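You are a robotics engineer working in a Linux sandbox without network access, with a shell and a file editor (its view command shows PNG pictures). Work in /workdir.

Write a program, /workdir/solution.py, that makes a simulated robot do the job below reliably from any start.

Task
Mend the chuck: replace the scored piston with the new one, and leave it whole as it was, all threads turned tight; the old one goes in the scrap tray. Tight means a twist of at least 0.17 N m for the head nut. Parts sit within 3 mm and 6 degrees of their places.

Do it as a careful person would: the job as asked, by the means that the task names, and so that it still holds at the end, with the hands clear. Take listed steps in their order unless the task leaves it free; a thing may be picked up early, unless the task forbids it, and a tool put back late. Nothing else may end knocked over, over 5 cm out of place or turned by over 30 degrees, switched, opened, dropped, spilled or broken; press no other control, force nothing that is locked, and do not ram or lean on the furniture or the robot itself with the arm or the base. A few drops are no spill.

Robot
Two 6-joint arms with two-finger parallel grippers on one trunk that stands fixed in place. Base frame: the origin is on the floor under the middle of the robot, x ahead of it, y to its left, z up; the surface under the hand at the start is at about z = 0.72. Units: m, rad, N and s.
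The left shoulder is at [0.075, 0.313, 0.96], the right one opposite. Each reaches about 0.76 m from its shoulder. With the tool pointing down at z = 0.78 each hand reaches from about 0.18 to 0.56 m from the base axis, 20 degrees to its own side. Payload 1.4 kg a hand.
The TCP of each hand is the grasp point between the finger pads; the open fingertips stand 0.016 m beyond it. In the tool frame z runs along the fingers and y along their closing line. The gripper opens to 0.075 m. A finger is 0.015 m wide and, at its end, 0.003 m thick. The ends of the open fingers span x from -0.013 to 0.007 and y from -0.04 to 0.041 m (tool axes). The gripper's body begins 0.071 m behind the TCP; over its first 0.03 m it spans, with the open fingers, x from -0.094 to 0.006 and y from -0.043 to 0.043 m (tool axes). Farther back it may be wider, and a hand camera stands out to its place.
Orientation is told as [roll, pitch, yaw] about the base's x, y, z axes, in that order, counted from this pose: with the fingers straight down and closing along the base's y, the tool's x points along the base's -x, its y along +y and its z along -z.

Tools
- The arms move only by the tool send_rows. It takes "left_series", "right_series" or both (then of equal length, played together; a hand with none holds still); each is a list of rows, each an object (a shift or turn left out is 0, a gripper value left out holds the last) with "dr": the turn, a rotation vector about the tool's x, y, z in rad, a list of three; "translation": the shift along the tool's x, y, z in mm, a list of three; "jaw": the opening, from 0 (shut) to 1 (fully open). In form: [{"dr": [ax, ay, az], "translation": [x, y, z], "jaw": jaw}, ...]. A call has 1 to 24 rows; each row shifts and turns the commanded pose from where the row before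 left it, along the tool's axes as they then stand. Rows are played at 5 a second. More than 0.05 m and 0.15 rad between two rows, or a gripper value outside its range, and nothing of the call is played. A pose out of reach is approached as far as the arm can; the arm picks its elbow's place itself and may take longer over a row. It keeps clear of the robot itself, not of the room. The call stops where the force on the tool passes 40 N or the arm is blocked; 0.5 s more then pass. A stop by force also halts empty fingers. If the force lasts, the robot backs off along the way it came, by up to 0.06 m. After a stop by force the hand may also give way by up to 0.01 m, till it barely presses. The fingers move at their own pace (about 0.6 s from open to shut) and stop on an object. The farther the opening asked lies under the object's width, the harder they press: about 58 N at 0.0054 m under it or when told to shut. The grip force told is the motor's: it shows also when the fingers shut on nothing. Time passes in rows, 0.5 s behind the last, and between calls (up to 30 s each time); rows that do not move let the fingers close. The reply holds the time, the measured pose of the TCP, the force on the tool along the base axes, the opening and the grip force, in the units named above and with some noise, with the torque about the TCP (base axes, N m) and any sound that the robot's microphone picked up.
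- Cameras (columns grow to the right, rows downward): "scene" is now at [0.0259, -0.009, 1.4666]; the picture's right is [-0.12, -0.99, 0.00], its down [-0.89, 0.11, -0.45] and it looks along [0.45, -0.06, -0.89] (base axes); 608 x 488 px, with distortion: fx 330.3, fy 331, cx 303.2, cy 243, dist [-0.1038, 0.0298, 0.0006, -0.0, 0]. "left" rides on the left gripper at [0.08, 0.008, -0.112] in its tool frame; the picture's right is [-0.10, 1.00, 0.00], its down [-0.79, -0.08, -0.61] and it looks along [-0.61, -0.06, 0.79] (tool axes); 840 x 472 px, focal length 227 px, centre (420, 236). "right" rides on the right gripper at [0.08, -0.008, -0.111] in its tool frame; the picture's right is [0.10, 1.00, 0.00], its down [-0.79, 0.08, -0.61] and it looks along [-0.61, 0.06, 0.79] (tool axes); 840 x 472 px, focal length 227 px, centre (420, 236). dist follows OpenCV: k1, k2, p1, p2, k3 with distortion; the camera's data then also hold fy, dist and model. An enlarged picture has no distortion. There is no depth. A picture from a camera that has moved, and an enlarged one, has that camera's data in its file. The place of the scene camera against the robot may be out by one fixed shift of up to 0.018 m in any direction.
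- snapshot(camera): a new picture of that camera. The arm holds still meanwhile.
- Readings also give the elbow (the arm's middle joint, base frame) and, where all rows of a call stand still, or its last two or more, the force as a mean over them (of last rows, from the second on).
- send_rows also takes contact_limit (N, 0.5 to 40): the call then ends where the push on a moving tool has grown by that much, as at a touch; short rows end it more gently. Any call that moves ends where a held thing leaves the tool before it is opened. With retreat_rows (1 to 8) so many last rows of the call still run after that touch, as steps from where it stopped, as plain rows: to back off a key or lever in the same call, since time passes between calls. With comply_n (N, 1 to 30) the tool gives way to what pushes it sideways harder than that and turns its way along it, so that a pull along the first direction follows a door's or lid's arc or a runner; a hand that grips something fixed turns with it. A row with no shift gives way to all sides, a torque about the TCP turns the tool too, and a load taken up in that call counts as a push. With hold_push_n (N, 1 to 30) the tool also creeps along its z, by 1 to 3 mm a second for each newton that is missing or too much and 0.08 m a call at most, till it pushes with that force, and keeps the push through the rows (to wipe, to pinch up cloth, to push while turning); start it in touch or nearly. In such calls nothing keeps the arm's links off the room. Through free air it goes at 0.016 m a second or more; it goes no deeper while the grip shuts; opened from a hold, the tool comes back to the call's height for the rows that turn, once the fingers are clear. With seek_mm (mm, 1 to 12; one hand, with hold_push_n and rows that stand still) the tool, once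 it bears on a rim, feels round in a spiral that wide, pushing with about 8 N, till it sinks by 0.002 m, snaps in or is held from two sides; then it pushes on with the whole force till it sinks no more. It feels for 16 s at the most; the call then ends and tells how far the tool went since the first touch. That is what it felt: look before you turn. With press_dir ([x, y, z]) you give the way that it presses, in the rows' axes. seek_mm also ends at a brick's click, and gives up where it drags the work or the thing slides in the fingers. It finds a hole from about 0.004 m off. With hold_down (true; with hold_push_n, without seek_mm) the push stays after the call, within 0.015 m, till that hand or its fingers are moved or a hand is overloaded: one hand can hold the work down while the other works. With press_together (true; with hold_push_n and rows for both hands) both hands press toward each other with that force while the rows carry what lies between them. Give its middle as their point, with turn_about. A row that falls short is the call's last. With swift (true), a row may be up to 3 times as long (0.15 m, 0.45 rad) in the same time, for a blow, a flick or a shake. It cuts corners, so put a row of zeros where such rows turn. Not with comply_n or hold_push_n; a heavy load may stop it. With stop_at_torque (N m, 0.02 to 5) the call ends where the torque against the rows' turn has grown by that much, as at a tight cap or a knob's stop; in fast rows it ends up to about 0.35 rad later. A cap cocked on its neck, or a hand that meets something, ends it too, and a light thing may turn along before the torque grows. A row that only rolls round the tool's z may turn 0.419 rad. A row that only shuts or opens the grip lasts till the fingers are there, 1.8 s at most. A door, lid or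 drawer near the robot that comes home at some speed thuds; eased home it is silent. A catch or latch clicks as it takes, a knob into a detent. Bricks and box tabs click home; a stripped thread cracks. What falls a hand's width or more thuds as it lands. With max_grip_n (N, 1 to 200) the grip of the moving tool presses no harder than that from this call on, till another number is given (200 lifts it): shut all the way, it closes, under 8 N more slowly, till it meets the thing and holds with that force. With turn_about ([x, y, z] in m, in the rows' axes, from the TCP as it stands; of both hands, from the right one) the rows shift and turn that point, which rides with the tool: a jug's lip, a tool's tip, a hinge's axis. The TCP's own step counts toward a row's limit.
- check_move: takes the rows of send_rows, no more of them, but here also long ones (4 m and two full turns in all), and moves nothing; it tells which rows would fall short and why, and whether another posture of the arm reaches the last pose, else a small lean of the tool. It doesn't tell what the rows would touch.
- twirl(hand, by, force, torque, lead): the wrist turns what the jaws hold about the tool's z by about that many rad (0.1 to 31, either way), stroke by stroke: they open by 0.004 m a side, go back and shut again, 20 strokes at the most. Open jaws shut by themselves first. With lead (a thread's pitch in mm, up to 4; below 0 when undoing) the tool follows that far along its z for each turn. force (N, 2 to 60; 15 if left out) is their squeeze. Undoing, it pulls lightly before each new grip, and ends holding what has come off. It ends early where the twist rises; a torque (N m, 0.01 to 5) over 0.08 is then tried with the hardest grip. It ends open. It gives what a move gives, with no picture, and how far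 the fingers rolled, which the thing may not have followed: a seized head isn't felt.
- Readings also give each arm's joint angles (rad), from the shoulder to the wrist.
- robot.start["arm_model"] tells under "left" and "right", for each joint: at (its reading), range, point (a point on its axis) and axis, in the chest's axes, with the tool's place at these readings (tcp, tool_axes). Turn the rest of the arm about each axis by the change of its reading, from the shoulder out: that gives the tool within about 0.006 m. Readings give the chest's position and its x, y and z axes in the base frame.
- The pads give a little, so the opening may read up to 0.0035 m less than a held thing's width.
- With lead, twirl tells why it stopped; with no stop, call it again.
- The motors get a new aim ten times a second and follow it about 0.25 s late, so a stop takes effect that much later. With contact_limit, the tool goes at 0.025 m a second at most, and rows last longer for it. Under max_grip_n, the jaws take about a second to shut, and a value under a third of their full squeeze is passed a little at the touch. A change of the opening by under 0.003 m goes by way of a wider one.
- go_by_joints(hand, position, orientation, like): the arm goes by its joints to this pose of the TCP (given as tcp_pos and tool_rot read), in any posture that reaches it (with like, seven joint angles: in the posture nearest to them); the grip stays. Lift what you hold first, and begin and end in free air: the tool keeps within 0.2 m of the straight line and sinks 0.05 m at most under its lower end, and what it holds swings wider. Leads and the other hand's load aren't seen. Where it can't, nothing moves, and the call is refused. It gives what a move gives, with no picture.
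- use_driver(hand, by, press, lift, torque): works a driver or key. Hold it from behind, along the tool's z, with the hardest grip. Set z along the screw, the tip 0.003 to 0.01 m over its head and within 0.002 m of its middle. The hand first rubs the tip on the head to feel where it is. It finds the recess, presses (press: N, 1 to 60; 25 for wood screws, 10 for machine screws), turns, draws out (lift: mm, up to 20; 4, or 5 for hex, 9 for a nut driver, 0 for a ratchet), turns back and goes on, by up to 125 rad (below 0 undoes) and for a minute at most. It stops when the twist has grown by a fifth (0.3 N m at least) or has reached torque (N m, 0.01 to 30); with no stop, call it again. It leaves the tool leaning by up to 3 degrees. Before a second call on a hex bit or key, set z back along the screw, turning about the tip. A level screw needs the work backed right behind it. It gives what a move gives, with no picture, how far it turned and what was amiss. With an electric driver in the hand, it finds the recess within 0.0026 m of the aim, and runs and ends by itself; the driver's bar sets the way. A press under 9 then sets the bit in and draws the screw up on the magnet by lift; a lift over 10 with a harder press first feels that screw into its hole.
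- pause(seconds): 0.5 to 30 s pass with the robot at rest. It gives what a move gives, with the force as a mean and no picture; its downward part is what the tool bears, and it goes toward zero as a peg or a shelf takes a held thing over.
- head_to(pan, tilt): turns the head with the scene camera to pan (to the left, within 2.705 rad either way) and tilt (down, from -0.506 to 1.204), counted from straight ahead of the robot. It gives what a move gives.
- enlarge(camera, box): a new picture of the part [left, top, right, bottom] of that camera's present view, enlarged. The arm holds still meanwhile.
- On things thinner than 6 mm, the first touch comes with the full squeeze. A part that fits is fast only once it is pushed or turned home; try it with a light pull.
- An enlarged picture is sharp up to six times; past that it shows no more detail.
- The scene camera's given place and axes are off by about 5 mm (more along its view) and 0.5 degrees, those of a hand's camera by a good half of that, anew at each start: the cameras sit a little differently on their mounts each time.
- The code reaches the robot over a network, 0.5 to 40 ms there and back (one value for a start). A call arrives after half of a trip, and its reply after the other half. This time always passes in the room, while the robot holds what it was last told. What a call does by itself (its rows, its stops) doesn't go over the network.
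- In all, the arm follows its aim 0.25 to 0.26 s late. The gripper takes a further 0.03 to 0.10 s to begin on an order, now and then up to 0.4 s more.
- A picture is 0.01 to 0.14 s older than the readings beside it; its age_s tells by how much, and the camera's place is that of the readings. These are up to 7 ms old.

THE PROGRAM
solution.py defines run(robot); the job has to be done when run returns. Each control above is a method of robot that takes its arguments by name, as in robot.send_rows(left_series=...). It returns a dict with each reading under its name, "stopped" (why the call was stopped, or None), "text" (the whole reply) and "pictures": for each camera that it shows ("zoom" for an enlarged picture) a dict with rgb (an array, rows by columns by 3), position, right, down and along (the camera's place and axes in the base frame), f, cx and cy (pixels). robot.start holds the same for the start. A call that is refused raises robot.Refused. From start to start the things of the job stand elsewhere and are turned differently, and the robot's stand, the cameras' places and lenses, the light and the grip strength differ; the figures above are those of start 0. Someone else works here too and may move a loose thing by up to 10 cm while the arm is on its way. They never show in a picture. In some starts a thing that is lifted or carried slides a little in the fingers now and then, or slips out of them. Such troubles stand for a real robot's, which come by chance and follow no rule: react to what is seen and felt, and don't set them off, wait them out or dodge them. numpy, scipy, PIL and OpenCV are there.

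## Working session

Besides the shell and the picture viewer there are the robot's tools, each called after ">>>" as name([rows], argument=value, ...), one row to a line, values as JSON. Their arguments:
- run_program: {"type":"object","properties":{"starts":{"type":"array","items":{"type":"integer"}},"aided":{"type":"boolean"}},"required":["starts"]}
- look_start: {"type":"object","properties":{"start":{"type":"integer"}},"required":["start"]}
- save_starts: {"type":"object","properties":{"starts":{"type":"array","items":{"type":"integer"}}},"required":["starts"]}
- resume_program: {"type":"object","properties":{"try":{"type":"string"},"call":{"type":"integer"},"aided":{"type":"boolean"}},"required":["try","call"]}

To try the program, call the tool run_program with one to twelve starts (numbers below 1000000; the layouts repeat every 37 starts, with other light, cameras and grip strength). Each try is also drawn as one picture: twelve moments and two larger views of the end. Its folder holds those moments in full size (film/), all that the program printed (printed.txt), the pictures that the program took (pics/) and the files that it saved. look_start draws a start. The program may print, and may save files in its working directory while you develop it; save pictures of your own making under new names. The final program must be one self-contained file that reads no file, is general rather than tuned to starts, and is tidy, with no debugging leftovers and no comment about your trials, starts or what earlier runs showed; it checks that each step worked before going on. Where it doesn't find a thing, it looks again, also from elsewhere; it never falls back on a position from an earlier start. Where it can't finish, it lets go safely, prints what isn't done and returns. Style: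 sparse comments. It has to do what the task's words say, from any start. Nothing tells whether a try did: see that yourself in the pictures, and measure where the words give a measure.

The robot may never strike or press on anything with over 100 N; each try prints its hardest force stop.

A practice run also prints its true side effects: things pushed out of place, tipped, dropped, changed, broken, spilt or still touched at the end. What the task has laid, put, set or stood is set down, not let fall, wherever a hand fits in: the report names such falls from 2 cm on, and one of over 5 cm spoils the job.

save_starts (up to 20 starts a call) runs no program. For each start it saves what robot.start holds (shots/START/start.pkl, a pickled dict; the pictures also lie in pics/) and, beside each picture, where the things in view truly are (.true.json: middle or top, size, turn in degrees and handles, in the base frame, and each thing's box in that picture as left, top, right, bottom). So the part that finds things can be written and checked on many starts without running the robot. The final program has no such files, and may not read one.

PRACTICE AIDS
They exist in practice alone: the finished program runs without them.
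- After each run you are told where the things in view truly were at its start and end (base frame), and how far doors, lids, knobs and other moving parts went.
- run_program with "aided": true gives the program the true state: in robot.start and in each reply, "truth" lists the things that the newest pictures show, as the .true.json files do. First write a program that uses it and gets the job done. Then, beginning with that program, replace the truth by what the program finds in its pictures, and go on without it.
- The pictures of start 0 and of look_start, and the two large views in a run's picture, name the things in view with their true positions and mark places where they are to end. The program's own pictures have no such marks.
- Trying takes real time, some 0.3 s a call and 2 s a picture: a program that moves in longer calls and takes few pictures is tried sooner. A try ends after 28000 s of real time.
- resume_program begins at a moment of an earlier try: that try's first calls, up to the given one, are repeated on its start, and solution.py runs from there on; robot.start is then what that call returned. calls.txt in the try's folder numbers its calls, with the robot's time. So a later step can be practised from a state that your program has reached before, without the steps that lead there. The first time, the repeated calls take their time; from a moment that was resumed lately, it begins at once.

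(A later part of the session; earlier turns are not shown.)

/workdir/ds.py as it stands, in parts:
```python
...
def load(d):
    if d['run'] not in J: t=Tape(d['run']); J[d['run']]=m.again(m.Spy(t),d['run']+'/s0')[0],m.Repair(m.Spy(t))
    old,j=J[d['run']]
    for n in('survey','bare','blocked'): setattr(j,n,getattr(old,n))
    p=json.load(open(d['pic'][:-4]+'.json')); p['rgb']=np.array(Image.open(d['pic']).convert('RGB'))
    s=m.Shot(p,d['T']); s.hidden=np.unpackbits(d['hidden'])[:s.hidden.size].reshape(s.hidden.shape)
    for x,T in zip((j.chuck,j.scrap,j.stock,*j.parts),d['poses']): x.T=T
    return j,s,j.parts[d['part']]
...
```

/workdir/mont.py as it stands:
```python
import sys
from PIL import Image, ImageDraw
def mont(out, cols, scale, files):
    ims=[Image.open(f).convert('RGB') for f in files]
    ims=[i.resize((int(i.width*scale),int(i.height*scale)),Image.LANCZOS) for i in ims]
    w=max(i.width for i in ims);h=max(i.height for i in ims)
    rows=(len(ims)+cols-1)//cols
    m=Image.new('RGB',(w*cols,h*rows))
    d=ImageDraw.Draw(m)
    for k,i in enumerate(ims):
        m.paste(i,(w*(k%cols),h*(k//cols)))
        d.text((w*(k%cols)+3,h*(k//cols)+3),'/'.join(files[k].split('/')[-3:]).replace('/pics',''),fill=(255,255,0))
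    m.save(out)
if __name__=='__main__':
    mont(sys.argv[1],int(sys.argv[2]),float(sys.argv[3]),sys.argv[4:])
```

```bash
cd /workdir && sed -n 331,700p src/g_job.py; cat src/h_run.py; cat exp/log.py exp/e10.py exp/e12.py
```

```text
            arm.settle(goal, within)
        arm.settle(tool, 1.5, tries=3, pace=4)
        part.span = span
        self.clamp(arm, part)
        self.hold(arm, part, inv(arm.T) @ part.T)
        rise = TABLE + 115 - apply(part.T, part.hull)[:, 2].min() if self.clash(apply(part.T, part.hull), [self.chuck]) else 0
        arm.go(self.above(arm, arm.T, max(rise, 20)), pace=5)
        self.see_held(arm)

    def lay_down(self, arm):
        """Set the held part on a free place, as nearly standing as the grip allows and so that it can be taken again."""
        part = arm.part
        lay = part.best_lay(part.in_hand, part.span)[1]
        if lay is None:
            raise Trouble(f'the {part.name} cannot be set down from this grip')
        holds = part.holds(lay)

        def best_turn(spot):
            return cheapest(self.stance(arm, part, spot @ turn @ lay, part.in_hand) for turn in turns(12, 2 * np.pi))

        def cost(spot):
            now, T = best_turn(spot)
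            return now if T is None else now + self.best_hold(part, T, holds, [arm])[0]

        print('LAY', part.name, part.best_lay(part.in_hand, part.span)[0], 'cpu %.0f' % time.process_time())  #D
        self.set_down(arm, best_turn(self.free_spot(part, arm.T[:3, 3], [arm], cost, 15))[1])
        part.forget()

    def is_handy(self, part):
        """Whether a loose part stands where a hand can pick it as usual."""
        place = part.T[:3, 3]
        if tilt_of(part.T) > 3 * DEG or abs(place[2] - self.floor_at(place)[2]) > 6 or self.chuck.covers(place, part.high[1] + 8):
            return False
        part.stands_at(upright(self.floor_at(place), yaw_of(part.T)))
        part.span = part.width
        return any(self.plan(arm, part, part.T)[0] < 20 for arm in self.arms)

    def locate(self, part):
        """See to it that a part is on the chuck, in the usual grip, or stands handy."""
        for _ in range(6):
            if part.astray and self.holder(part):
                self.lay_down(self.holder(part))
            if part.T is None:
                self.search(part)
                print('FOUND', len(self.robot.log), part.name, apply(part.T, part.middle), tilt_of(part.T) / DEG); truth(self.robot, part.name.split()[-1])  #D
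            part.astray = not (part.seated or self.holder(part) or self.is_handy(part))
            if not part.astray:
                part.span = part.width
                return
            self.grab(part)
        raise Trouble(f'the {part.name} does not come to stand')

    def locate_scrap(self):
        if self.scrap.T is None:
            self.park_both()
            if not self.find_tray(self.scrap, self.surveys()):
                raise Trouble('the scrap tray is not in sight')


# ---------------------------------------------------------------- the repair

class Repair(Rescue):
    PITCH, THREAD = 1.0, 6.1 * 2 * np.pi
    # Well over the 0.17 N m asked for, as the joints' friction shows in the reading.
    TWIST = 0.42

    def lift_off(self, part):
        """Draw a part up off the chuck."""
        arm = self.arm
        grip = self.plan(arm, part, part.T)[1]
        tool, rise = self.tool_at(arm, part, part.T, grip), TABLE + self.chuck.high[2] + 9 - part.T[2, 3]
        self.travel(arm, raised(tool, rise - part.grip), jaw=part.width + 14)
        self.fix(arm)
        arm.settle(raised(tool, rise - part.grip - 5), 1.5)
        arm.settle(raised(tool, 5), 1.5)
        self.fix(arm)
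        arm.settle(raised(tool, -1.0 * (part is self.gasket)), 0.7)
        self.clamp(arm, part)
        in_hand, top = inv(arm.T) @ tool @ grip, raised(arm.T, rise)
        arm.go(top, pace=4)
        arm.settle(top, 5)
        self.hold(arm, part, in_hand)
        self.see_held(arm)

    def aside(self, part, cost):
        middle = self.chuck.T[:3, 3]
        return self.free_spot(part, middle + 0.12 * (self.arm.chain.points[0] - middle), [self.arm], cost)

    def keep_place(self, part):
        """Keep a place on the table free for a large part, before the small ones take the room."""
        grip, place = self.plan(self.arm, part, part.T)[1], Thing(part.name, part.solids)
        place.T = self.aside(part, lambda T: self.stance(self.arm, part, T, grip)[0])
        self.kept[part] = place

    def height(self, seat):
        """How far the held part is above its seat."""
        return (self.arm.T @ self.arm.part.in_hand)[2, 3] - seat[2, 3]

    def line_up(self, seat, attempt):
        """The tool's pose for seating the held part, which is brought just over where it engages; later attempts feel round that place."""
        arm, part = self.arm, self.arm.part
        if attempt == 0:
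            self.travel(arm, raised(seat, part.entry + 14) @ inv(part.in_hand))
            self.see_held(arm)
        arm.settle(raised(seat, part.entry + 5) @ inv(part.in_hand), 1.2)
        self.see_held(arm)
        self.fix(arm)
        seat = pose(0.7 * np.sqrt(max(0, attempt - 1)) * np.array([np.cos(2.4 * attempt), np.sin(2.4 * attempt), 0])) @ seat
        seat = bias(self, seat, attempt)  #D
        arm.settle(raised(seat, part.entry + 2) @ inv(part.in_hand), 0.45)
        print('  lined up', len(self.robot.log), gap(arm.T @ part.in_hand, seat) / U)  #D
        return seat @ inv(part.in_hand)

    def feel_round(self, tool):
        """Circle ever wider while the part bears lightly on the rim."""
        self.arm.go(*[pose(k / 4 * np.array([np.cos(0.8 * k), np.sin(0.8 * k), 0])) @ tool for k in range(1, 24)], tool)

    def insert(self, part):
        """Lower the held part on to the chuck and press it home."""
        arm = self.arm
        seat = self.tool_at(arm, part, self.seat_of(part), part.in_hand) @ part.in_hand
        for attempt in range(10):
            tool = self.line_up(seat, attempt)
            arm.go(raised(tool, part.entry - 9), pace=2)
            show(arm, 'entered %.1f' % (self.height(seat) - part.entry))  #D
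            if self.height(seat) > part.entry - 5:
                self.feel_round(raised(tool, part.entry - 8))
                show(arm, 'felt %.1f' % (self.height(seat) - part.entry))  #D
            if self.height(seat) > part.entry - 4:
                continue
            arm.go(raised(tool, -2), pace=4)
            arm.go(arm.T, arm.T, arm.T, push=5)
            show(arm, 'pressed %.1f' % self.height(seat))  #D
            if self.height(seat) < 1.8:
                break
        else:
            raise Trouble(f'the {part.name} does not go on to its seat')
        self.release(arm)
        part.T, part.seated = self.seat_of(part), True
        arm.go(raised(arm.T, self.chuck.high[2] + 10 - part.seat[2] - part.grip), pace=8)

    def sweep(self, nut):
        """The lean of the hand, and its first and last yaw, for the longest stroke round a stud."""
        stud, best = self.seat_of(nut)[:3, 3], (0.5, None)
        for lean in nut.leans:
            first = None
            for yaw in self.arm.bearing(stud) + np.radians(range(-126, 127, 6)):
                if self.arm.room(hand(stud + UP * 32, yaw, lean), hand(stud + UP * 8, yaw, lean)) < 5.5 * DEG:
                    first = None
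                    continue
                first = yaw if first is None else first
                if yaw - first - 1.5 * lean > best[0]:
                    best = yaw - first - 1.5 * lean, (lean, first, yaw)
        if best[1] is None:
            raise Trouble('a stud is out of reach')
        print('SWEEP', np.degrees(best[1]))  #D
        return best[1]

    def turn(self, start, stud, angle, heights, **options):
        """Swing the hand from a pose round the stud, rising by these heights on the way."""
        t = np.linspace(0, 1, int(abs(angle) / 0.37) + 2)[1:]
        rise = np.interp(t, np.linspace(0, 1, len(heights)), heights)
        poses = [upright(stud + UP * h, angle * k) @ pose(-stud) @ start for k, h in zip(t, rise)]
        self.arm.go(*poses, spin=0.41, swift=True, **options)

    def take_hold(self, nut, yaw, lean, force=200, look=False):
        """Shut the fingers on a nut that is on its stud, with the hand at this yaw."""
        arm, stud = self.arm, self.seat_of(nut)[:3, 3]
        tool = hand(stud + UP * 11, yaw, lean)
        if norm(apply(arm.T, UP * TIP) - stud) < 25:
            arm.jaws(44, max_grip_n=200)
            now = arm.bearing(stud) + wrap(heading(arm.T) - arm.bearing(stud))
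            self.turn(hand(stud + UP * 11, now, lean), stud, yaw - now, (7, 7, 7, 7, 0))
        else:
            self.travel(arm, raised(tool, 21), jaw=44)
            look = True
        if look:
            self.fix(arm)
        arm.settle(tool, 1.0)
        self.clamp(arm, nut, force)
        return tool

    def unscrew(self, nut):
        """Undo a nut under a light pull, stroke by stroke, until it comes off in the fingers."""
        arm, stud = self.arm, self.seat_of(nut)[:3, 3]
        lean, first, last = self.sweep(nut)
        for _ in np.arange(0, 2 * self.THREAD, last - first):
            tool = self.take_hold(nut, first, lean)
            level, in_hand = arm.T[2, 3], inv(arm.T) @ upright(stud + UP * 6, first)
            self.turn(tool, stud, last - first, (0, 10, 10, 10))
            print('  undone %.2f rise %.1f' % (_ / 2 / np.pi, arm.T[2, 3] - level))  #D
            if arm.T[2, 3] - level > 4:
                arm.go(hand(stud + UP * 30, last, lean))
            if arm.T[2, 3] - level > 12:
                self.hold(arm, nut, in_hand)
                self.see_held(arm)
                return
        raise Trouble('a nut does not come off')

    def start_thread(self, nut):
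        """Put a nut on its stud and turn it until it stands a pull."""
        arm, stud = self.arm, self.seat_of(nut)[:3, 3]
        lean, first, last = self.sweep(nut)
        self.bring(nut, self.seat_of(nut), [arm], [lean])
        seat = upright(stud, last)
        for attempt in range(10):
            tool = self.line_up(seat, attempt)
            arm.go(raised(tool, nut.entry - 5), pace=2)
            arm.go(arm.T, arm.T, push=4)
            show(arm, 'on stud %.1f' % self.height(seat))  #D
            self.turn(raised(tool, self.height(seat)), stud, first - last, (0, -1), push=4)
            level = self.height(seat)
            show(arm, 'started %.1f' % level)  #D
            arm.go(raised(arm.T, 9), pace=3)
            show(arm, 'pulled %.1f' % (self.height(seat) - level)); truth(self.robot, 'nut')  #D
            if self.height(seat) - level < 4:
                self.release(arm)
                nut.T, nut.seated = raised(seat, 3), True
                return
            self.turn(arm.T, stud, last - first, (3, 3))
        raise Trouble('a nut does not catch its thread')

    def twist(self, stud, drag):
        """Turn a gripped nut on by small steps; tells the twist that it bore, beyond the wrist's own drag."""
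        arm, twists, most = self.arm, [0.0], 0.0
        while most < self.TWIST and len(twists) <= (32 if most > 0.08 else 10):
            arm.play([upright(stud, -2 * DEG) @ pose(-stud) @ arm.aim], rest=2)
            twists.append(arm.moment[2] - drag)
            most = max(most, np.median(twists[-3:]))
        print('  TWIST', len(self.robot.log), round(drag, 2), np.round(twists, 2), gap(arm.aim, arm.read)[5] / DEG)  #D
        arm.go(arm.T)
        return most

    def tighten(self, nut):
        """Run a nut down in a grip that slips once it is snug, then twist it tight in the hardest grip."""
        arm, stud = self.arm, self.seat_of(nut)[:3, 3]
        lean, first, last = self.sweep(nut)
        drags = []
        for turned in np.arange(2 * (last - first), 2 * self.THREAD, last - first):
            self.turn(self.take_hold(nut, last, lean, 12), stud, first - last, (0, 0))
            drags.append(arm.moment[2])
            if turned > self.THREAD + 1:
                nut.T = self.seat_of(nut)
                self.take_hold(nut, (first + last) / 2 + 0.5, lean, look=True)
                if self.twist(stud, np.clip(np.median(drags), 0.1, 0.15)) > 0.75 * self.TWIST:
                    arm.jaws(44)
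                    arm.go(raised(arm.T, 20))
                    return
        raise Trouble('a nut does not come tight')

    def look_round(self):
        self.park_both()
        self.find_chuck()
        self.arm = min(self.arms, key=lambda arm: norm(arm.chain.points[0] - self.chuck.T[:3, 3]))
        self.find_tray(self.stock, [self.survey])
        self.locate_scrap()
        found = self.find_part(self.new, turns(1))
        if found.merit < 0.47:
            raise Trouble('the new piston is not in sight')
        self.new.T = upright(self.floor_at(found.T[:3, 3]))
        self.map_table()
        self.keep_place(self.gasket)
        self.keep_place(self.head)

    def take_off(self, part):
        self.locate(part)
        if part.seated:
            self.wake(self.arm)
            (self.unscrew if part in self.nuts else self.lift_off)(part)
        if self.holder(part):
            self.put(self.arm, self.aside(part, lambda T: self.stance(self.arm, part, T, part.in_hand)[0]))
        self.kept.pop(part, None)

    def scrap_piston(self, part):
        self.locate_scrap()
        self.locate(part)
        if part.seated:
            self.wake(self.arm)
            self.lift_off(part)
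        arm = self.bring(part, raised(self.scrap.T, 4), self.arms)
        self.travel(arm, raised(self.tool_at(arm, part, raised(self.scrap.T, 4), part.in_hand), 45))
        if not (self.see(arm, self.scrap, 24) or self.see(arm, self.scrap, 110)):
            raise self.scrap.lost('is not where it was')
        self.put(arm, raised(self.scrap.T, 4))

    def put_on(self, part):
        self.locate(part)
        if part in self.nuts:
            if not part.seated:
                self.start_thread(part)
            self.tighten(part)
        else:
            if part.seated and not self.is_home(part):
                self.lift_off(part)
            if not part.seated:
                self.bring(part, self.seat_of(part), [self.arm])
                self.insert(part)
        self.fix(self.arm)
        if not (self.see_on_chuck(self.arm, part) and self.is_home(part)):
            raise part.lost('does not sit in its place')

    def regroup(self):
        """After a step has failed, ease the hands and open the empty ones."""
        for arm in self.arms:
            if not arm.parked:
                arm.play(between(arm.aim, arm.read, 10, 0.1), rest=3)
                if not arm.part and arm.squeeze > 3:
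                    arm.jaws(arm.width + 16, max_grip_n=200)

    def persist(self, step, *parts):
        """Try a step until it works; tells whether it did."""
        for attempt in range(7):
            try:
                if attempt or step == self.let_go:
                    self.regroup()
                step(*parts)
                return True
            except (Trouble, self.robot.Refused) as trouble:
                print(f'Trouble: {trouble}.')
                print('TROUBLE', len(self.robot.log)); truth(self.robot, '')  #D
        return False

    def steps(self):
        return [('find the things', self.look_round),
                *[(f'take off the {part.name}', self.take_off, part) for part in (*self.nuts, self.head, self.bush, self.gasket)],
                ('scrap the scored piston', self.scrap_piston, self.old),
                *[(f'fit the {part.name}', self.put_on, part) for part in (self.new, self.gasket, self.bush, self.head, *self.nuts[::-1])],
                ('clear the hands', self.park_both)]

    def let_go(self):
        """Leave what is held on the chuck if it is engaged there, else on the table, and clear the hands."""
        for arm in self.arms:
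            if arm.part and norm(gap(arm.part.T, self.seat_of(arm.part))[:3]) < arm.part.entry - 2:
                self.release(arm)
            elif arm.part:
                self.lay_down(arm)
        self.park_both()
def run(robot):
    repair = Repair(robot)
    steps = repair.steps()
    for k, (name, *step) in enumerate(steps):
        print('STEP', k, name, 'call', len(robot.log), 'cpu %.0f' % time.process_time()); k and keep(repair, 's%d' % (k - 1))  #D
        if not repair.persist(*step):
            print('Not done:', '; '.join(left[0] for left in steps[k:]))
            repair.persist(repair.let_go)
            return
        print('Done:', name)
import pickle, time, os, sys, types
np.set_printoptions(precision=2,suppress=True,linewidth=200,legacy='1.25')
U=np.array([1,1,1,DEG,DEG,DEG])
START=int(os.getcwd().split('start')[-1]) if '_start' in os.getcwd() else -1
class Spy:
    def __init__(s,robot): s.r=robot; s.start=robot.start; s.Refused=robot.Refused; s.log=[]; s.truth=robot.start.get('truth')
    def __getattr__(s,name):
        def f(**k):
            r=getattr(s.r,name)(**k); s.last=r; s.truth=r.get('truth')
            s.log.append((len(s.log)+1,name,k,{a:b for a,b in r.items() if a!='pictures'}))
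            extra=[l for l in r['text'].split('\n') if l and not l.startswith(('left_','right_','t:','chest','head pan','left joints','right joints','taken')) and 'times; it has' not in l]
            if (extra and name not in('enlarge','snapshot')) or r['stopped']: print('   #',len(s.log),name,r.get('t'),extra)
            return r
        return f
def show(a,tag=''):
    print(len(a.robot.log),tag,'T',a.T[:3,3].round(1),'aim-read',(gap(a.aim,a.read)/U).round(1),'F',a.force,'M',a.moment,'w %.1f %.0f'%(a.width,a.squeeze))
def truth(robot,*names):
    print('   TRUTH',[(t['name'],t.get('centre'),t.get('yaw'),t.get('tilt')) for t in robot.truth or [] if any(n in t['name'] for n in names)])
whole=run
def run(robot):
    s=Spy(robot); old=sys.stdout; sys.stdout=open('out.txt','w',buffering=1); pickle.dump(robot.start,open('start.pkl','wb'))
    try: exp(s); sys.stdout.flush(); print("DONE",[l.strip()[9:50] for l in open("out.txt") if l.startswith("Not done")],sum(l.startswith("Trouble") for l in open("out.txt")),"troubles",file=old)
    except Exception as e:
        import traceback; print('CRASH',traceback.format_exc()); print('CRASH',repr(e),file=old)
    finally: pickle.dump(s.log,open('log.pkl','wb')); sys.stdout=old
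def _mod():
    m=types.ModuleType('sol'); sys.modules['sol']=m
    for k,v in list(globals().items()):
        if isinstance(v,type) and v.__module__ in('<run_path>','sol','__main__'): v.__module__='sol'; setattr(m,k,v)
def keep(a,name,*more):
    _mod(); r=a.robot
    class P(pickle.Pickler):
        def persistent_id(s,o): return 'robot' if o is r else None
    with open(name+'.pkl','wb') as f: P(f).dump((len(r.log),a,more))
def again(robot,path):
    _mod()
    class P(pickle.Unpickler):
        def persistent_load(s,o): return robot
    n,a,more=P(open('/workdir/runs/'+path+'.pkl','rb')).load(); robot.log=[None]*n
    return (a,*more)
def bias(j,seat,attempt): return seat
def mishap(j,arm,path): pass
def exp(robot): whole(robot)
RNG=np.random.default_rng(START+7); SEEN=set(); RATE=0.35
def mishap(j,arm,path):
    p=arm.part
    if not p or p.astray or START in (88,96,101): return
    key=(j.parts.index(p), j.new.seated)
    if key in SEEN: return
    SEEN.add(key)
    if RNG.random()>RATE: return
    k=int(RNG.uniform(.25,.8)*len(path)); side=arm.side+'_series'; spy=j.robot; count=[0]; raw=Spy.__getattr__(spy,'send_rows')
    def send(**kw):
        for r in kw[side]:
            count[0]+=1
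            if count[0]==k-2: r['jaw']=(p.span+5)/75
        return raw(**kw)
    spy.send_rows=send; arm.part=None
    try: arm.steer(path[:k+1])
    finally: del spy.send_rows
    print('INJECT',len(spy.log),p.name,arm.T[:3,3],k,len(path)); arm.play([],rest=3); arm.part=p
    arm.jaws(0)
def exp(robot): whole(robot)
```

```bash
cd /workdir && cat ed.py ds.py mkset.py t35.py t36.py t30.py t32.py rs.py pic.py; ls /tmp/set_* | head -30; ls runs | tail -30
```

```text
def sub(path,a,b):
    path='/workdir/src/'+path if '/' not in path else path
    s=open(path).read(); assert s.count(a)==1,(path,s.count(a),a); open(path,'w').write(s.replace(a,b))
def method(path,name,new):
    """replace a def (method or function) by new text"""
    import re
    path='/workdir/src/'+path if '/' not in path else path
    L=open(path).read().split('\n'); k=[i for i,l in enumerate(L) if re.match(r'\s*def '+name+r'\(',l)]; assert len(k)==1,(name,k); k=k[0]
    ind=len(L[k])-len(L[k].lstrip()); e=k+1
    while e<len(L) and (not L[e].strip() or len(L[e])-len(L[e].lstrip())>ind): e+=1
    while not L[e-1].strip(): e-=1
    new=new.strip('\n').split('\n') if new.strip() else []
    if not new: e+=1
    open(path,'w').write('\n'.join(L[:k]+new+L[e:]))
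from mock import *
D=sum([pickle.load(open(f,'rb')) for f in sorted(glob.glob('/tmp/set_*.pkl'))],[])
J={}
def load(d):
    if d['run'] not in J: t=Tape(d['run']); J[d['run']]=m.again(m.Spy(t),d['run']+'/s0')[0],m.Repair(m.Spy(t))
    old,j=J[d['run']]
    for n in('survey','bare','blocked'): setattr(j,n,getattr(old,n))
    p=json.load(open(d['pic'][:-4]+'.json')); p['rgb']=np.array(Image.open(d['pic']).convert('RGB'))
    s=m.Shot(p,d['T']); s.hidden=np.unpackbits(d['hidden'])[:s.hidden.size].reshape(s.hidden.shape)
    for x,T in zip((j.chuck,j.scrap,j.stock,*j.parts),d['poses']): x.T=T
    return j,s,j.parts[d['part']]
def get(run,n): return next(d for d in D if d['run'].endswith('start%s'%run) and d['n']==n)
def sheet(ims,cols,path='/tmp/m.png'):
    h,w=max(i.shape[0] for i in ims),max(i.shape[1] for i in ims); S=np.zeros((h*((len(ims)-1)//cols+1),w*cols,3),np.uint8)
    for k,i in enumerate(ims): S[k//cols*h:k//cols*h+i.shape[0],k%cols*w:k%cols*w+i.shape[1]]=i
    Image.fromarray(S).save(path)
"""Rebuilds the hand shots of rescue episodes, with truth."""
from mock import *
import re
def episodes(run):
    t=Tape(run); lines=open('runs/%s/out.txt'%run).read().split('\n'); steps=[(int(l.split()[1]),int(re.search(r'call (\d+)',l)[1])) for l in lines if l.startswith('STEP')]
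    fixes={int(l.split()[1]) for l in lines if l.startswith('  fix')}; matches={int(l.split()[1]):' '.join(l.split()[2:4]) for l in lines if l.startswith('  match')}
    out=[]
    for (k,a),(_,b) in zip(steps,steps[1:]+[(0,len(t.tape))]):
        if k==0 or not any(a<n<=b for n in matches): continue
        spy=m.Spy(t); j=m.again(spy,run+'/s%d'%(k-1))[0]; part=j.steps()[k][2]; first=min(n for n in matches if n>a); tr=None
        for n in range(a+1,b+1):
            l=t.tape[n-1]
            if n==first-4: part.T=None; part.seated=False
            if l[1]=='send_rows':
                for arm in j.arms:
                    if arm.side+'_series' in l[2]: arm.take(l[3])
            if l[1]=='enlarge' and l[2]['camera']==j.arm.side:
                arm=j.arm; t.n=n-1; pic=t.enlarge()['pictures']['zoom']; arm.still_picture=lambda box:pic
                if n in fixes and (k==1 or n>first-30):
                    if k==1 and not arm.sighted:
                        s1='runs/%s/s1.pkl'%run
                        if os.path.exists(s1): arm.mount=m.again(spy,run+'/s1')[0].arm.mount; arm.sighted=True
                    with contextlib.redirect_stdout(io.StringIO()): j.fix(arm)
                if n in matches:
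                    shot=arm.look(apply(arm.T,[(-20,-20,30),(20,20,30)])); name={'guide bush':'guide bush','gasket':'head gasket'}.get(part.name,part.name)
                    c=[x for x in l[3].get('truth') or [] if x['name']==name and all(norm(np.array(x['centre'])*1000-apply(o.T,o.middle))>20 for o in j.nuts if o is not part and o.T is not None and part in j.nuts)]
                    ch=[x for x in t.start['truth'] if x['name']=='head gasket'][0]; shift=np.r_[j.chuck.T[:2,3]-np.array(ch['centre'][:2])*1000,0]
                    if c: tr=(np.array(c[0]['centre'])*1000+shift,c[0]['yaw'],c[0]['tilt'])
                    out.append(dict(run=run,n=n,pic=t.pics[n],T=shot.T,hidden=np.packbits(shot.hidden),part=j.parts.index(part),poses=[x.T for x in (j.chuck,j.scrap,j.stock,*j.parts)],truth=tr,step=k))
    return out
D=[]
for r in sys.argv[1:]: D+=episodes(r); print(r,len(D))
pickle.dump(D,open('/tmp/set_%s.pkl'%sys.argv[1],'wb'))
from ds import *
ims=[]
W=[d for d in D if d['part'] in(0,1,3,5,6)][::9]
for d in W[:12]:
    j,s,p=load(d)
    e=norm((s.soft(0.7)-s.soft(2.5))*(1,.4,.4)); e=cv2.GaussianBlur(e,(0,0),3); 
    px=np.stack(np.meshgrid(*[np.arange(0,n,3) for n in s.size]),-1)
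    known=(cast(s,[(t.bulk,t.T) for t in j.things(p)],px.reshape(-1,2))[1]>=0).reshape(px.shape[:2])|(lookup(inset(j.bare),s.on_level(px,TABLE))<8)|(s.rays(px)[...,2]>-.1)
    known=cv2.dilate(cv2.resize(known.astype(np.uint8),tuple(s.size),interpolation=0)|s.hidden,np.ones((17,17),np.uint8))>0
    floor=np.median(e[~known]); im=s.rgb.copy(); im[known]//=2; im[...,0]=np.maximum(im[...,0],np.clip((e/floor-2)*100,0,255)*~known)
    at=s.project(d['truth'][0]).astype(int); cv2.circle(im,tuple(at.tolist()),30,(0,255,0))
    print(d['run'],d['n'],p.name,round(floor,4),(e[max(0,at[1]-12):at[1]+12,max(0,at[0]-12):at[0]+12].mean()/floor).round(1))
    ims.append(cv2.resize(im,None,fx=.6,fy=.6,interpolation=cv2.INTER_AREA))
sheet(ims,3)
from ds import *
ims=[]
def hyps(shot,solids,place,rests,reach,others,grain=1.2,top=10):
    found=[]; scale=shot.f/apply(inv(shot.T),place)[2]
    for rest in rests:
        T=pose(place)@rest; o=Outline(shot,solids,T,others)
        if len(o.points)>=25:
            sh,sc=o.scan(shot,reach*scale,max(2,int(grain*scale))); mid=apply(T,o.points.mean(0)); there=shot.on_level(shot.project(mid)+sh[sc.argmax()],mid[2]); found.append((sc.max(),pose(there-mid)@T))
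    found.sort(key=lambda i:-i[0]); out=[]
    for k,(sc,T) in enumerate(found[:top]):
        f=Fit([shot],solids,T,ON_TABLE,others,slack=2.2); f=Fit([shot],solids,f.T,ON_TABLE,others); f.rank=k; out.append(f)
    return sorted(out,key=lambda f:-f.merit)
if __name__=='__main__':
  for d in D:
    if d['part'] not in (0,1,3,5,6) or not d['truth']: continue
    j,s,p=load(d); c=d['truth'][0]; scale=s.f/apply(inv(s.T),c)[2]
    if scale<2.6 or not s.shows(s.project(c),20): continue
    F=hyps(s,p.solids,np.r_[c[:2],TABLE],p.rests(),14,j.bodies(p),top=38)
    if not F or c[2]>760: continue
    print(len(ims),d['run'][9:],d['n'],p.name[-6:],'%.1f px'%scale,'t',d['truth'][2],'|',' | '.join('%.2f %d t%.0f a%.0f d%.0f r%d'%(f.merit,f.count,tilt_of(f.T)/DEG,np.arctan2(f.T[1,2],f.T[0,2])/DEG,norm((apply(f.T,p.middle)-c)),f.rank) for f in F[:4]))
    im=np.clip(s.rgb*1.4,0,255).astype(np.uint8); o=F[0].outlines[0]
    for q,w in zip(s.project(apply(F[0].T,o.points)),o.weight): cv2.circle(im,(int(round(q[0])),int(round(q[1]))),1,(0,255,0) if w>.4 else (255,0,0),-1)
    at=s.project(c); ims.append(cv2.resize(cv2.getRectSubPix(im,(int(60*scale),)*2,tuple(at.tolist())),(210,210))); cv2.putText(ims[-1],str(len(ims)-1),(4,16),0,.5,(255,255,0))
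  sheet(ims,7)
from mock import *
import traceback
def setup(run):
    t=Tape(run); spy=m.Spy(t); j=m.Repair(spy)
    old=m.again(spy,run+'/s0')[0]; spy.log=[]
    for a in j.arms: a.take(t.tape[1][3]); a.aim=a.read; a.parked=True
    for n in('survey','bare','blocked'): setattr(j,n,getattr(old,n))
    for a,b in zip([j.chuck,j.scrap,j.stock,*j.parts],[old.chuck,old.scrap,old.stock,*old.parts]): a.T=b.T
    j.arm=j.arms[old.arms.index(old.arm)]; j.keep_place(j.gasket); j.keep_place(j.head)
    spy.r=Mock(j,t.tape[1][3])
    for n in('fix','see','see_held','see_on_chuck'): setattr(j,n,lambda *a:True)
    for a in j.arms: a.find_mount=lambda:True
    return j
if __name__=='__main__':
    j=setup('017_start3')
    try:
        with contextlib.redirect_stdout(io.StringIO()):
            for s in j.steps()[1:3]: s[1](*s[2:])
    except m.Trouble: 
        traceback.print_exc(); a=j.arm; print(np.degrees(a.q), a.T, a.part.T, a.part.in_hand)
from t30 import *
run=sys.argv[1]; rng=np.random.default_rng(int(sys.argv[2]) if len(sys.argv)>2 else 0)
with contextlib.redirect_stdout(io.StringIO()):
    j=setup(run); j.wake(j.arm)
def settle(p,T):
    best=None
    for r in p.rests():
        # nearest rest up to yaw
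        u=T[2,:3]; v=r[2,:3]
        d=abs(np.arccos(np.clip(u[2],-1,1))-np.arccos(np.clip(v[2],-1,1))) if p.round else np.arccos(np.clip(u@v,-1,1))
        if p.round and abs(tilt_of(r)/DEG-52)<1: d+=.3
        if best is None or d<best[0]-1e-6: best=d,v
    v=best[1]
    if p.round:
        u=T[2,:3]; h=u[:2]/max(norm(u[:2]),1e-9); v=np.r_[h*np.sqrt(max(0,1-v[2]**2)),v[2]]
    w=T[:3,:3]@v; ax=np.cross(w,UP); R=(rot(ax/norm(ax)*np.arccos(np.clip(w[2],-1,1))) if norm(ax)>1e-6 else np.eye(3))@T[:3,:3]
    mid=apply(T,p.middle); return pose((*(mid-R@p.middle)[:2],TABLE-(p.hull@R[2]).min()),R)
real={}
f0=m.Thing.forget
def forget(s): real[s]=settle(s,s.T); f0(s)
m.Thing.forget=forget
def search(p): p.T=real[p]
j.search=search; j.check_lying=lambda *a:None
old_sd=j.set_down
for p,lays in ((j.nuts[0],[(0,180),(0,90),(0,52)]),(j.bush,[(0,180),(0,90),(0,52)]),(j.new,[(0,90),(0,100)]),(j.head,[(0,0),(90,0),(-90,0),(180,0)]),(j.gasket,[(0,0),(180,0)])):
  for lay in lays:
    if p is j.head: 
        for n in j.nuts: n.seated=False; n.T=None
    while True:
        at=j.chuck.T[:3,3]+np.r_[rng.uniform(-130,130,2),0]; T=upright(at,rng.uniform(0,6.3))@p.lying(*lay)
        if lookup(inset(j.bare),at)>30 and all(o.depth_of(apply(T,p.hull)).max()<-1 and p.T is not None or False for o in j.things(p)) and not j.chuck.covers(at,15): break
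    keepT=p.T; p.seated=False; p.T=T; p.forget(); real[p]=T
    out=io.StringIO(); c=time.process_time(); t=j.robot.r.t
    with contextlib.redirect_stdout(out):
        try: ok=j.locate(p) is None
        except m.Trouble as e: ok=e
        except Exception: ok=traceback.format_exc()
    print('==',p.name,lay,apply(inv(j.chuck.T),at),ok,'cpu %.0f t %.0f'%(time.process_time()-c,j.robot.r.t-t))
    print(''.join('     '+l+'\n' for l in out.getvalue().split('\n') if l.startswith(('GRAB','LAY','FOUND','Trouble','MOCK'))),end='')
    for a in j.arms: a.part=None; a.jaws(75)
    p.T=keepT; p.astray=False
import sys,re,ast
def view(run,keys,lo=0,hi=1e9):
    name=''; prev=None; n=0
    for l in open('/workdir/runs/%s/out.txt'%run):
        s=l.strip()
        m=re.match(r'(?:fix|see|held|match|sits|TROUBLE|INJECT|FOUND) (\d+)',s)
        if m: n=int(m[1])
        if s.startswith(('INJECT','Trouble')): name=next((w for w in('nut','bush','gasket','scored','new','jaw head') if w in s),name)
        if not lo<=n<=hi: continue
        if s.startswith('TRUTH'):
            if not(prev or '').startswith(('TROUBLE','FOUND')): continue
            s='   true '+' '.join('%s y%d t%d'%([int(round(1000*v)) for v in t[1]],t[2],t[3]) for t in ast.literal_eval(s[6:]) if name in t[0] and t[1])
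            if s==view.last: continue
            view.last=s
        elif not s.startswith(keys): prev=s; continue
        prev=s; print(re.sub(r'(\d\d\.\d)\d+',r'\1',re.sub(' +',' ',s))[:170])
view.last=''
K=('INJECT','Trouble','FOUND','GRAB','LAY','CRASH')
a=sys.argv
view(a[1],K+tuple(a[4:]),*map(int,a[2:4]))
import sys,pickle,glob,subprocess
run='runs/'+sys.argv[1]
log=pickle.load(open(run+'/log.pkl','rb')); n=[l[0] for l in log if l and l[1]=='enlarge']
F=sorted(glob.glob(run+'/pics/*_zoom.png'),key=lambda f:int(f.split('/')[-1].split('_')[0]))
if len(n)!=len(F): print('count',len(n),len(F))
m=dict(zip(n,F))
subprocess.run(['python3','mont.py','/tmp/m.png',sys.argv[2],sys.argv[3]]+[m[int(a)] for a in sys.argv[4:]])
/tmp/set_023_start5.pkl
/tmp/set_023_start88.pkl
021_start88
021_start89
021_start91
021_start95
021_start96
021_start98
022_start0
022_start101
022_start11
022_start18
022_start22
022_start31
022_start32
022_start36
022_start5
022_start88
022_start9
022_start96
023_start0
023_start11
023_start18
023_start22
023_start31
023_start32
023_start36
023_start4
023_start5
023_start88
023_start9
023_start96
```

```bash
cd /workdir && cat mock.py; cat replay.py; ls runs/023_start4 | head -40; ls runs/023_start4/pics | wc -l; df -h /tmp /workdir | cat
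```

```text
"""Kinematic stand-in with stubbed hand vision: catches crashes and planning failures."""
from replay import *
import time
m=types.ModuleType('sol'); sys.modules['sol']=m; exec(compile(open('/workdir/solution.py').read(),'solution.py','exec'),m.__dict__)
globals().update({k:v for k,v in m.__dict__.items() if not k.startswith('__') and k not in('run',)})
m.Arm.STICK=m.Arm.PLAY=m.Arm.DRAG=np.zeros(6); m.Arm.SPRING=m.Arm.SPRING*3
class Mock:
    Refused=Tape.Refused
    def __init__(s,j,last):
        s.j=j; s.last=dict(last); s.start=j.robot.start; s.t=0; s.aim={a.side:a.aim for a in j.arms}; s.w={a.side:75. for a in j.arms}; s.q={a.side:a.q for a in j.arms}; s.turn={n:0. for n in j.nuts}; s.grab=None
    def send_rows(s,**k):
        for a in s.j.arms:
            rows=k.get(a.side+'_series')
            if not rows: continue
            assert len(rows)<=24
            for r in rows:
                f=3 if k.get('swift') else 1; assert norm(np.array(r['translation'],float))<=50*f and norm(np.array(r.get('dr',[0,0,0]),float))<=.15*f
                old=s.aim[a.side]; T=s.aim[a.side]=old@pose(r['translation'],rot(r.get('dr',[0,0,0]))); s.t+=.2
                s.q[a.side],ok=a.chain.solve(T,s.q[a.side])
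                if not ok: print('MOCK out of reach')
                tip=apply(nudged(T,a.error(T,s.q[a.side])),UP*TIP)
                if s.grab: s.turn[s.grab]=max(s.turn[s.grab]+wrap(heading(T)-heading(old)),-9 if s.hard else min(0,s.turn[s.grab]))
                if 'jaw' in r:
                    s.grab=None; s.w[a.side]=r['jaw']*75; s.hard=k.get('max_grip_n',200)>50
                    if r['jaw']==0:
                        p=min((p for p in s.j.parts if p.T is not None),key=lambda p:norm(apply(p.T,UP*p.grip)-tip)+30*(p.seated and p not in s.j.nuts and p is not s.j.stack()[1])); s.w[a.side]=p.span-1.3
                        if p in s.j.nuts and p.seated: s.grab=p
            s.t+=.5; T=s.aim[a.side]; true=nudged(T,a.error(T,s.q[a.side])); mz=.1
            if a.part:
                P=true@a.part.in_hand; z=s.j.floor_at(P[:3,3])[2]
                if s.j.chuck.covers(P[:3,3]): z=TABLE+a.part.seat[2]+5*(a.part in s.j.nuts)
                if a.part in s.j.nuts and P[2,3]<z and z>800 and not s.grab: s.grab=a.part; s.turn[a.part]=38
                T=raised(T,max(0,z-P[2,3]))
            if s.grab and s.turn[s.grab]<37.9: T=raised(T,min(0,TABLE+108-apply(true,UP*TIP)[2])); mz+=max(0,-s.turn[s.grab])*.7+.1*(s.turn[s.grab]<0)
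            s.last.update({a.side+'_tcp_pos':T[:3,3]/1000,a.side+'_tool_rot':Rotation.from_matrix(T[:3,:3]@DOWN).as_euler('xyz'),a.side+'_joint angles':np.insert(a.chain.solve(T,s.q[a.side])[0],2,0),a.side+'_grip_width':s.w[a.side]/1000,a.side+'_moment':[0,0,mz]})
        return dict(s.last,stopped=None,text='',t=s.t)
def go(run):
    t=Tape(run); spy=m.Spy(t); j=m.Repair(spy)
    old=m.again(spy,run+'/s0')[0]; spy.log=[]
    for a in j.arms: a.take(t.tape[1][3]); a.aim=a.read; a.parked=True
    for n in('survey','bare','blocked'): setattr(j,n,getattr(old,n))
    for a,b in zip([j.chuck,j.scrap,j.stock,*j.parts],[old.chuck,old.scrap,old.stock,*old.parts]): a.T=b.T
    j.arm=j.arms[old.arms.index(old.arm)]; j.keep_place(j.gasket); j.keep_place(j.head)
    spy.r=Mock(j,t.tape[1][3])
    for n in('fix','see','see_held','see_on_chuck'): setattr(j,n,lambda *a:True)
    for a in j.arms: a.find_mount=lambda:True
    for k,s in enumerate(j.steps()[1:]): print("STEP",k,s[0],spy.r.t,time.process_time()); assert j.persist(*s[1:])
    print('DONE',run,spy.r.t)
if __name__=='__main__': go(sys.argv[1])
"""Replays a run's own solution.py against its logged replies."""
import sys,os,types,pickle,glob,json,io,contextlib
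import numpy as np
from PIL import Image
class End(BaseException): pass
class Tape:
    class Refused(Exception): pass
    def __init__(s,run,until=None):
        s.run=run='/workdir/runs/'+run; s.tape=pickle.load(open(run+'/log.pkl','rb')); s.n=0; s.until=until or len(s.tape)
        f=run+'/start.pkl'
        s.start=pickle.load(open(f if os.path.exists(f) else '/workdir/shots/%s/start.pkl'%run.split('start')[-1],'rb'))
        s.pics=dict(zip([l[0] for l in s.tape if l[1]=='enlarge'],sorted(glob.glob(run+'/pics/*_zoom.png'),key=lambda f:int(f.split('/')[-1].split('_')[0]))))
    def __getattr__(s,name):
        def f(**k):
            if s.n>=s.until: raise End()
            l=s.tape[s.n]; s.n+=1
            if l[1]!=name: print('DIVERGED',l[0],l[1],name,file=sys.stderr); raise End()
            r=dict(l[3])
            if name=='enlarge':
                p=json.load(open(s.pics[l[0]][:-4]+'.json')); p['rgb']=np.array(Image.open(s.pics[l[0]]).convert('RGB')); r['pictures']={'zoom':p}
            return r
        return f
def module(run):
    m=types.ModuleType('sol'); sys.modules['sol']=m
    exec(compile(open('/workdir/runs/'+run+'/solution.py').read(),'solution.py','exec'),m.__dict__)
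    m.keep=lambda *a:None
    return m
def play(m,run,until=None):
    t=Tape(run,until); s=m.Spy(t); jobs=[]; init=m.Bench.__init__
    def hook(j,r): jobs.append(j); init(j,r)
    m.Bench.__init__=hook; out=io.StringIO()
    with contextlib.redirect_stdout(out):
        try: m.exp(s)
        except End: pass
        except m.Trouble: pass
    m.Bench.__init__=init
    return jobs[0],out.getvalue()
calls.txt
film
film.png
log.pkl
out.txt
pics
printed.txt
s0.pkl
s1.pkl
s2.pkl
s3.pkl
s4.pkl
solution.py
start.pkl
256
Filesystem      Size  Used Avail Use% Mounted on
/dev/vda        252G   16G   66G  20% /
/dev/vda        252G   16G   66G  20% /
```

```bash
cd /workdir && cp -r src src_v23 && python3 - <<'E'
import pickle,glob,numpy as np
np.set_printoptions(precision=0,suppress=True,linewidth=200)
s=pickle.load(open('runs/023_start4/start.pkl','rb')); print(np.degrees(s['arm_model']['left']['range']))
for f in sorted(glob.glob('runs/021_*/log.pkl')+glob.glob('runs/020_*/log.pkl')):
    L=pickle.load(open(f,'rb')); Q=np.degrees([l[3][k+'_joint angles'] for l in L if l and 'left_joint angles' in l[3] for k in('left','right')])
    print(f[5:-8],Q.min(0)[3:6],Q.max(0)[3:6],len(L))
E
python3 mont.py /tmp/m.png 3 0.8 $(for s in 0 4 9 11 18 22; do ls runs/023_start$s/pics/*_zoom.png | sort -t/ -k4 -n | head -1; done)
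```

```text
[[-148.  173.]
 [ -88.  118.]
 [   0.    0.]
 [   2.  175.]
 [ -88.   88.]
 [   2.  178.]
 [-118.  118.]]
020_start1 [39. 10. 68.] [151.  80. 111.] 669
020_start12 [ 47. -21.  79.] [125.  83. 109.] 595
020_start13 [44. -8. 75.] [125.  80. 100.] 584
020_start16 [28. 17. 77.] [107.  83. 102.] 754
020_start23 [ 32. -15.  49.] [118.  80. 126.] 1086
020_start25 [35. 17. 75.] [112.  83. 102.] 618
020_start29 [32. 11. 81.] [138.  83. 101.] 544
020_start30 [ 45. -34.  79.] [156.  80. 100.] 542
020_start34 [ 44. -15.  75.] [129.  79. 101.] 592
020_start35 [52. 17. 72.] [137.  80. 102.] 591
020_start6 [39. 12. 77.] [125.  80. 100.] 586
020_start8 [ 38. -17.  58.] [132.  79. 123.] 709
021_start100 [ 57. -13.  83.] [136.  80. 103.] 562
021_start101 [34. 20. 75.] [114.  81. 103.] 444
021_start102 [34. 11. 76.] [131.  79. 102.] 625
021_start76 [48. 11. 72.] [125.  78. 103.] 609
021_start81 [52. 15. 81.] [118.  81. 101.] 579
021_start84 [52. 12. 80.] [144.  83. 101.] 598
021_start88 [60. 18. 78.] [112.  87. 102.] 430
021_start89 [39. 17. 77.] [110.  81. 101.] 670
021_start91 [41. 14. 77.] [119.  85. 102.] 630
021_start95 [50. 17. 77.] [114.  83. 101.] 561
021_start96 [ 64. -11.  83.] [135.  81. 103.] 500
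021_start98 [53. 12. 82.] [122.  81. 102.] 608
```

View /tmp/m.png

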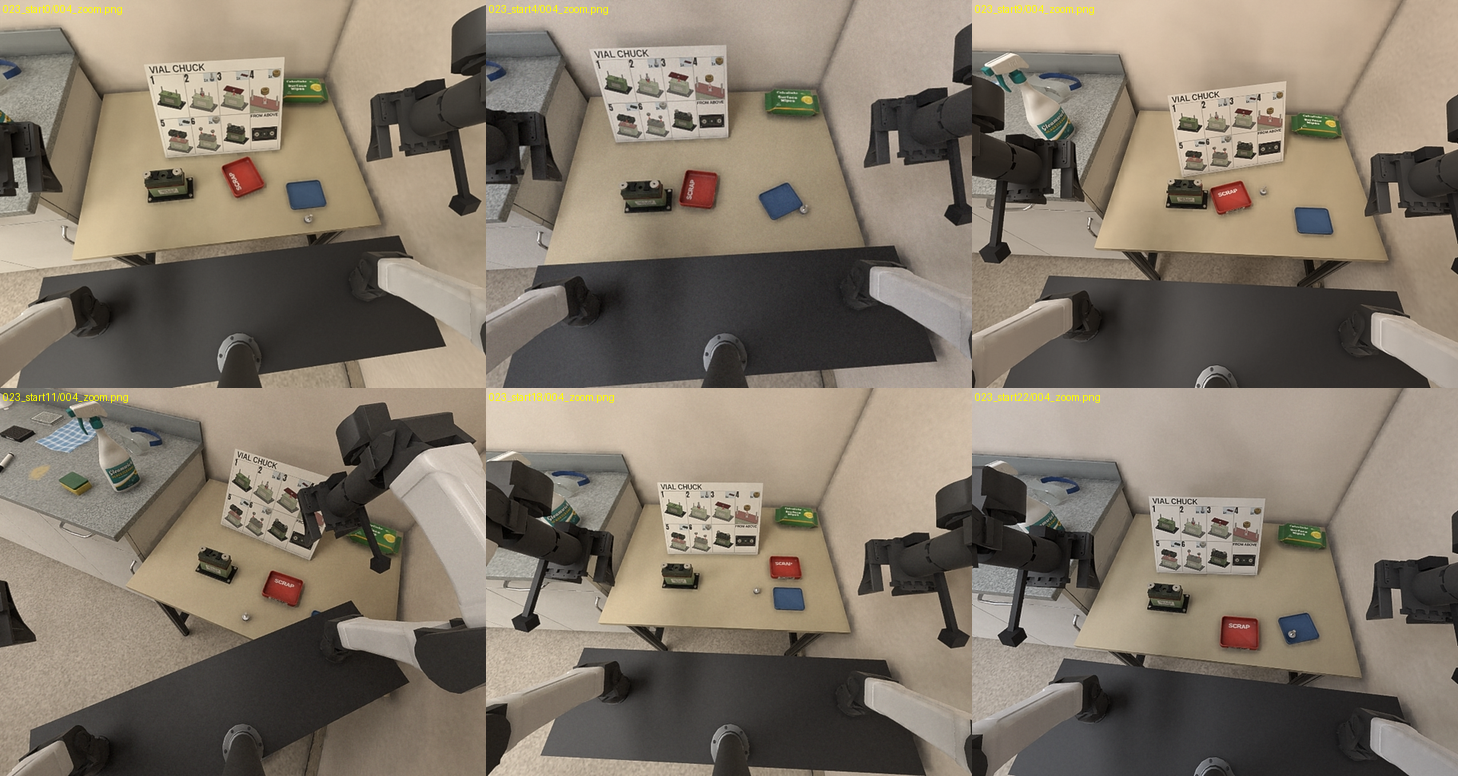

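```bash
cd /workdir && python3 - <<'E'
import pickle,glob,numpy as np
np.set_printoptions(precision=0,suppress=True,linewidth=200)
for f in sorted(glob.glob('runs/021_*/log.pkl')+glob.glob('runs/020_*/log.pkl')):
    L=pickle.load(open(f,'rb'))
    r=[(l[0],k[0],int(np.degrees(l[3][k+'_joint angles'][4])),int(l[3][k+'_grip_width']*1000)) for l in L if l and l[1]=='send_rows' for k in('left','right') if l[3][k+'_joint angles'][4]<0.05]
    if r: print(f[5:-8],r[:8],len(r))
E
```

```text
020_start12 [(284, 'l', -13, 8), (286, 'l', -15, 8), (287, 'l', -15, 8), (290, 'l', -16, 8), (291, 'l', -15, 8), (292, 'l', -17, 8), (293, 'l', -17, 8), (294, 'l', -15, 8)] 19
020_start13 [(287, 'l', -1, 8), (289, 'l', -2, 8), (290, 'l', -2, 8), (291, 'l', -2, 8), (292, 'l', -2, 8), (295, 'l', -3, 8), (296, 'l', -3, 8), (297, 'l', -3, 8)] 16
020_start23 [(363, 'l', -10, 23), (366, 'l', -12, 23), (367, 'l', -15, 23), (368, 'l', -15, 23), (369, 'l', -15, 38), (370, 'l', -9, 38), (481, 'r', 2, 32), (482, 'r', 2, 8)] 14
020_start30 [(243, 'l', -18, 8), (244, 'l', -20, 8), (246, 'l', -23, 8), (247, 'l', -24, 8), (250, 'l', -25, 8), (251, 'l', -25, 8), (252, 'l', -25, 8), (253, 'l', -25, 8)] 15
020_start34 [(285, 'l', -6, 8), (287, 'l', -9, 8), (288, 'l', -8, 8), (291, 'l', -10, 8), (292, 'l', -9, 8), (293, 'l', -13, 8), (294, 'l', -12, 8), (295, 'l', -13, 8)] 17
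020_start8 [(206, 'l', 2, 23), (207, 'l', 0, 23), (208, 'l', 0, 23), (209, 'l', 0, 38), (253, 'l', 2, 24), (254, 'l', 0, 24), (255, 'l', 0, 24), (256, 'l', 0, 40)] 18
021_start100 [(261, 'l', -2, 8), (262, 'l', -4, 8), (264, 'l', -6, 8), (267, 'l', -8, 8), (268, 'l', -7, 8), (269, 'l', -8, 8), (270, 'l', -9, 8), (271, 'l', -12, 8)] 12
021_start96 [(345, 'l', -2, 8), (347, 'l', -4, 8), (350, 'l', -5, 8), (351, 'l', -5, 8), (352, 'l', -5, 8), (353, 'l', -7, 8), (354, 'l', -10, 8), (355, 'l', -10, 8)] 11
```

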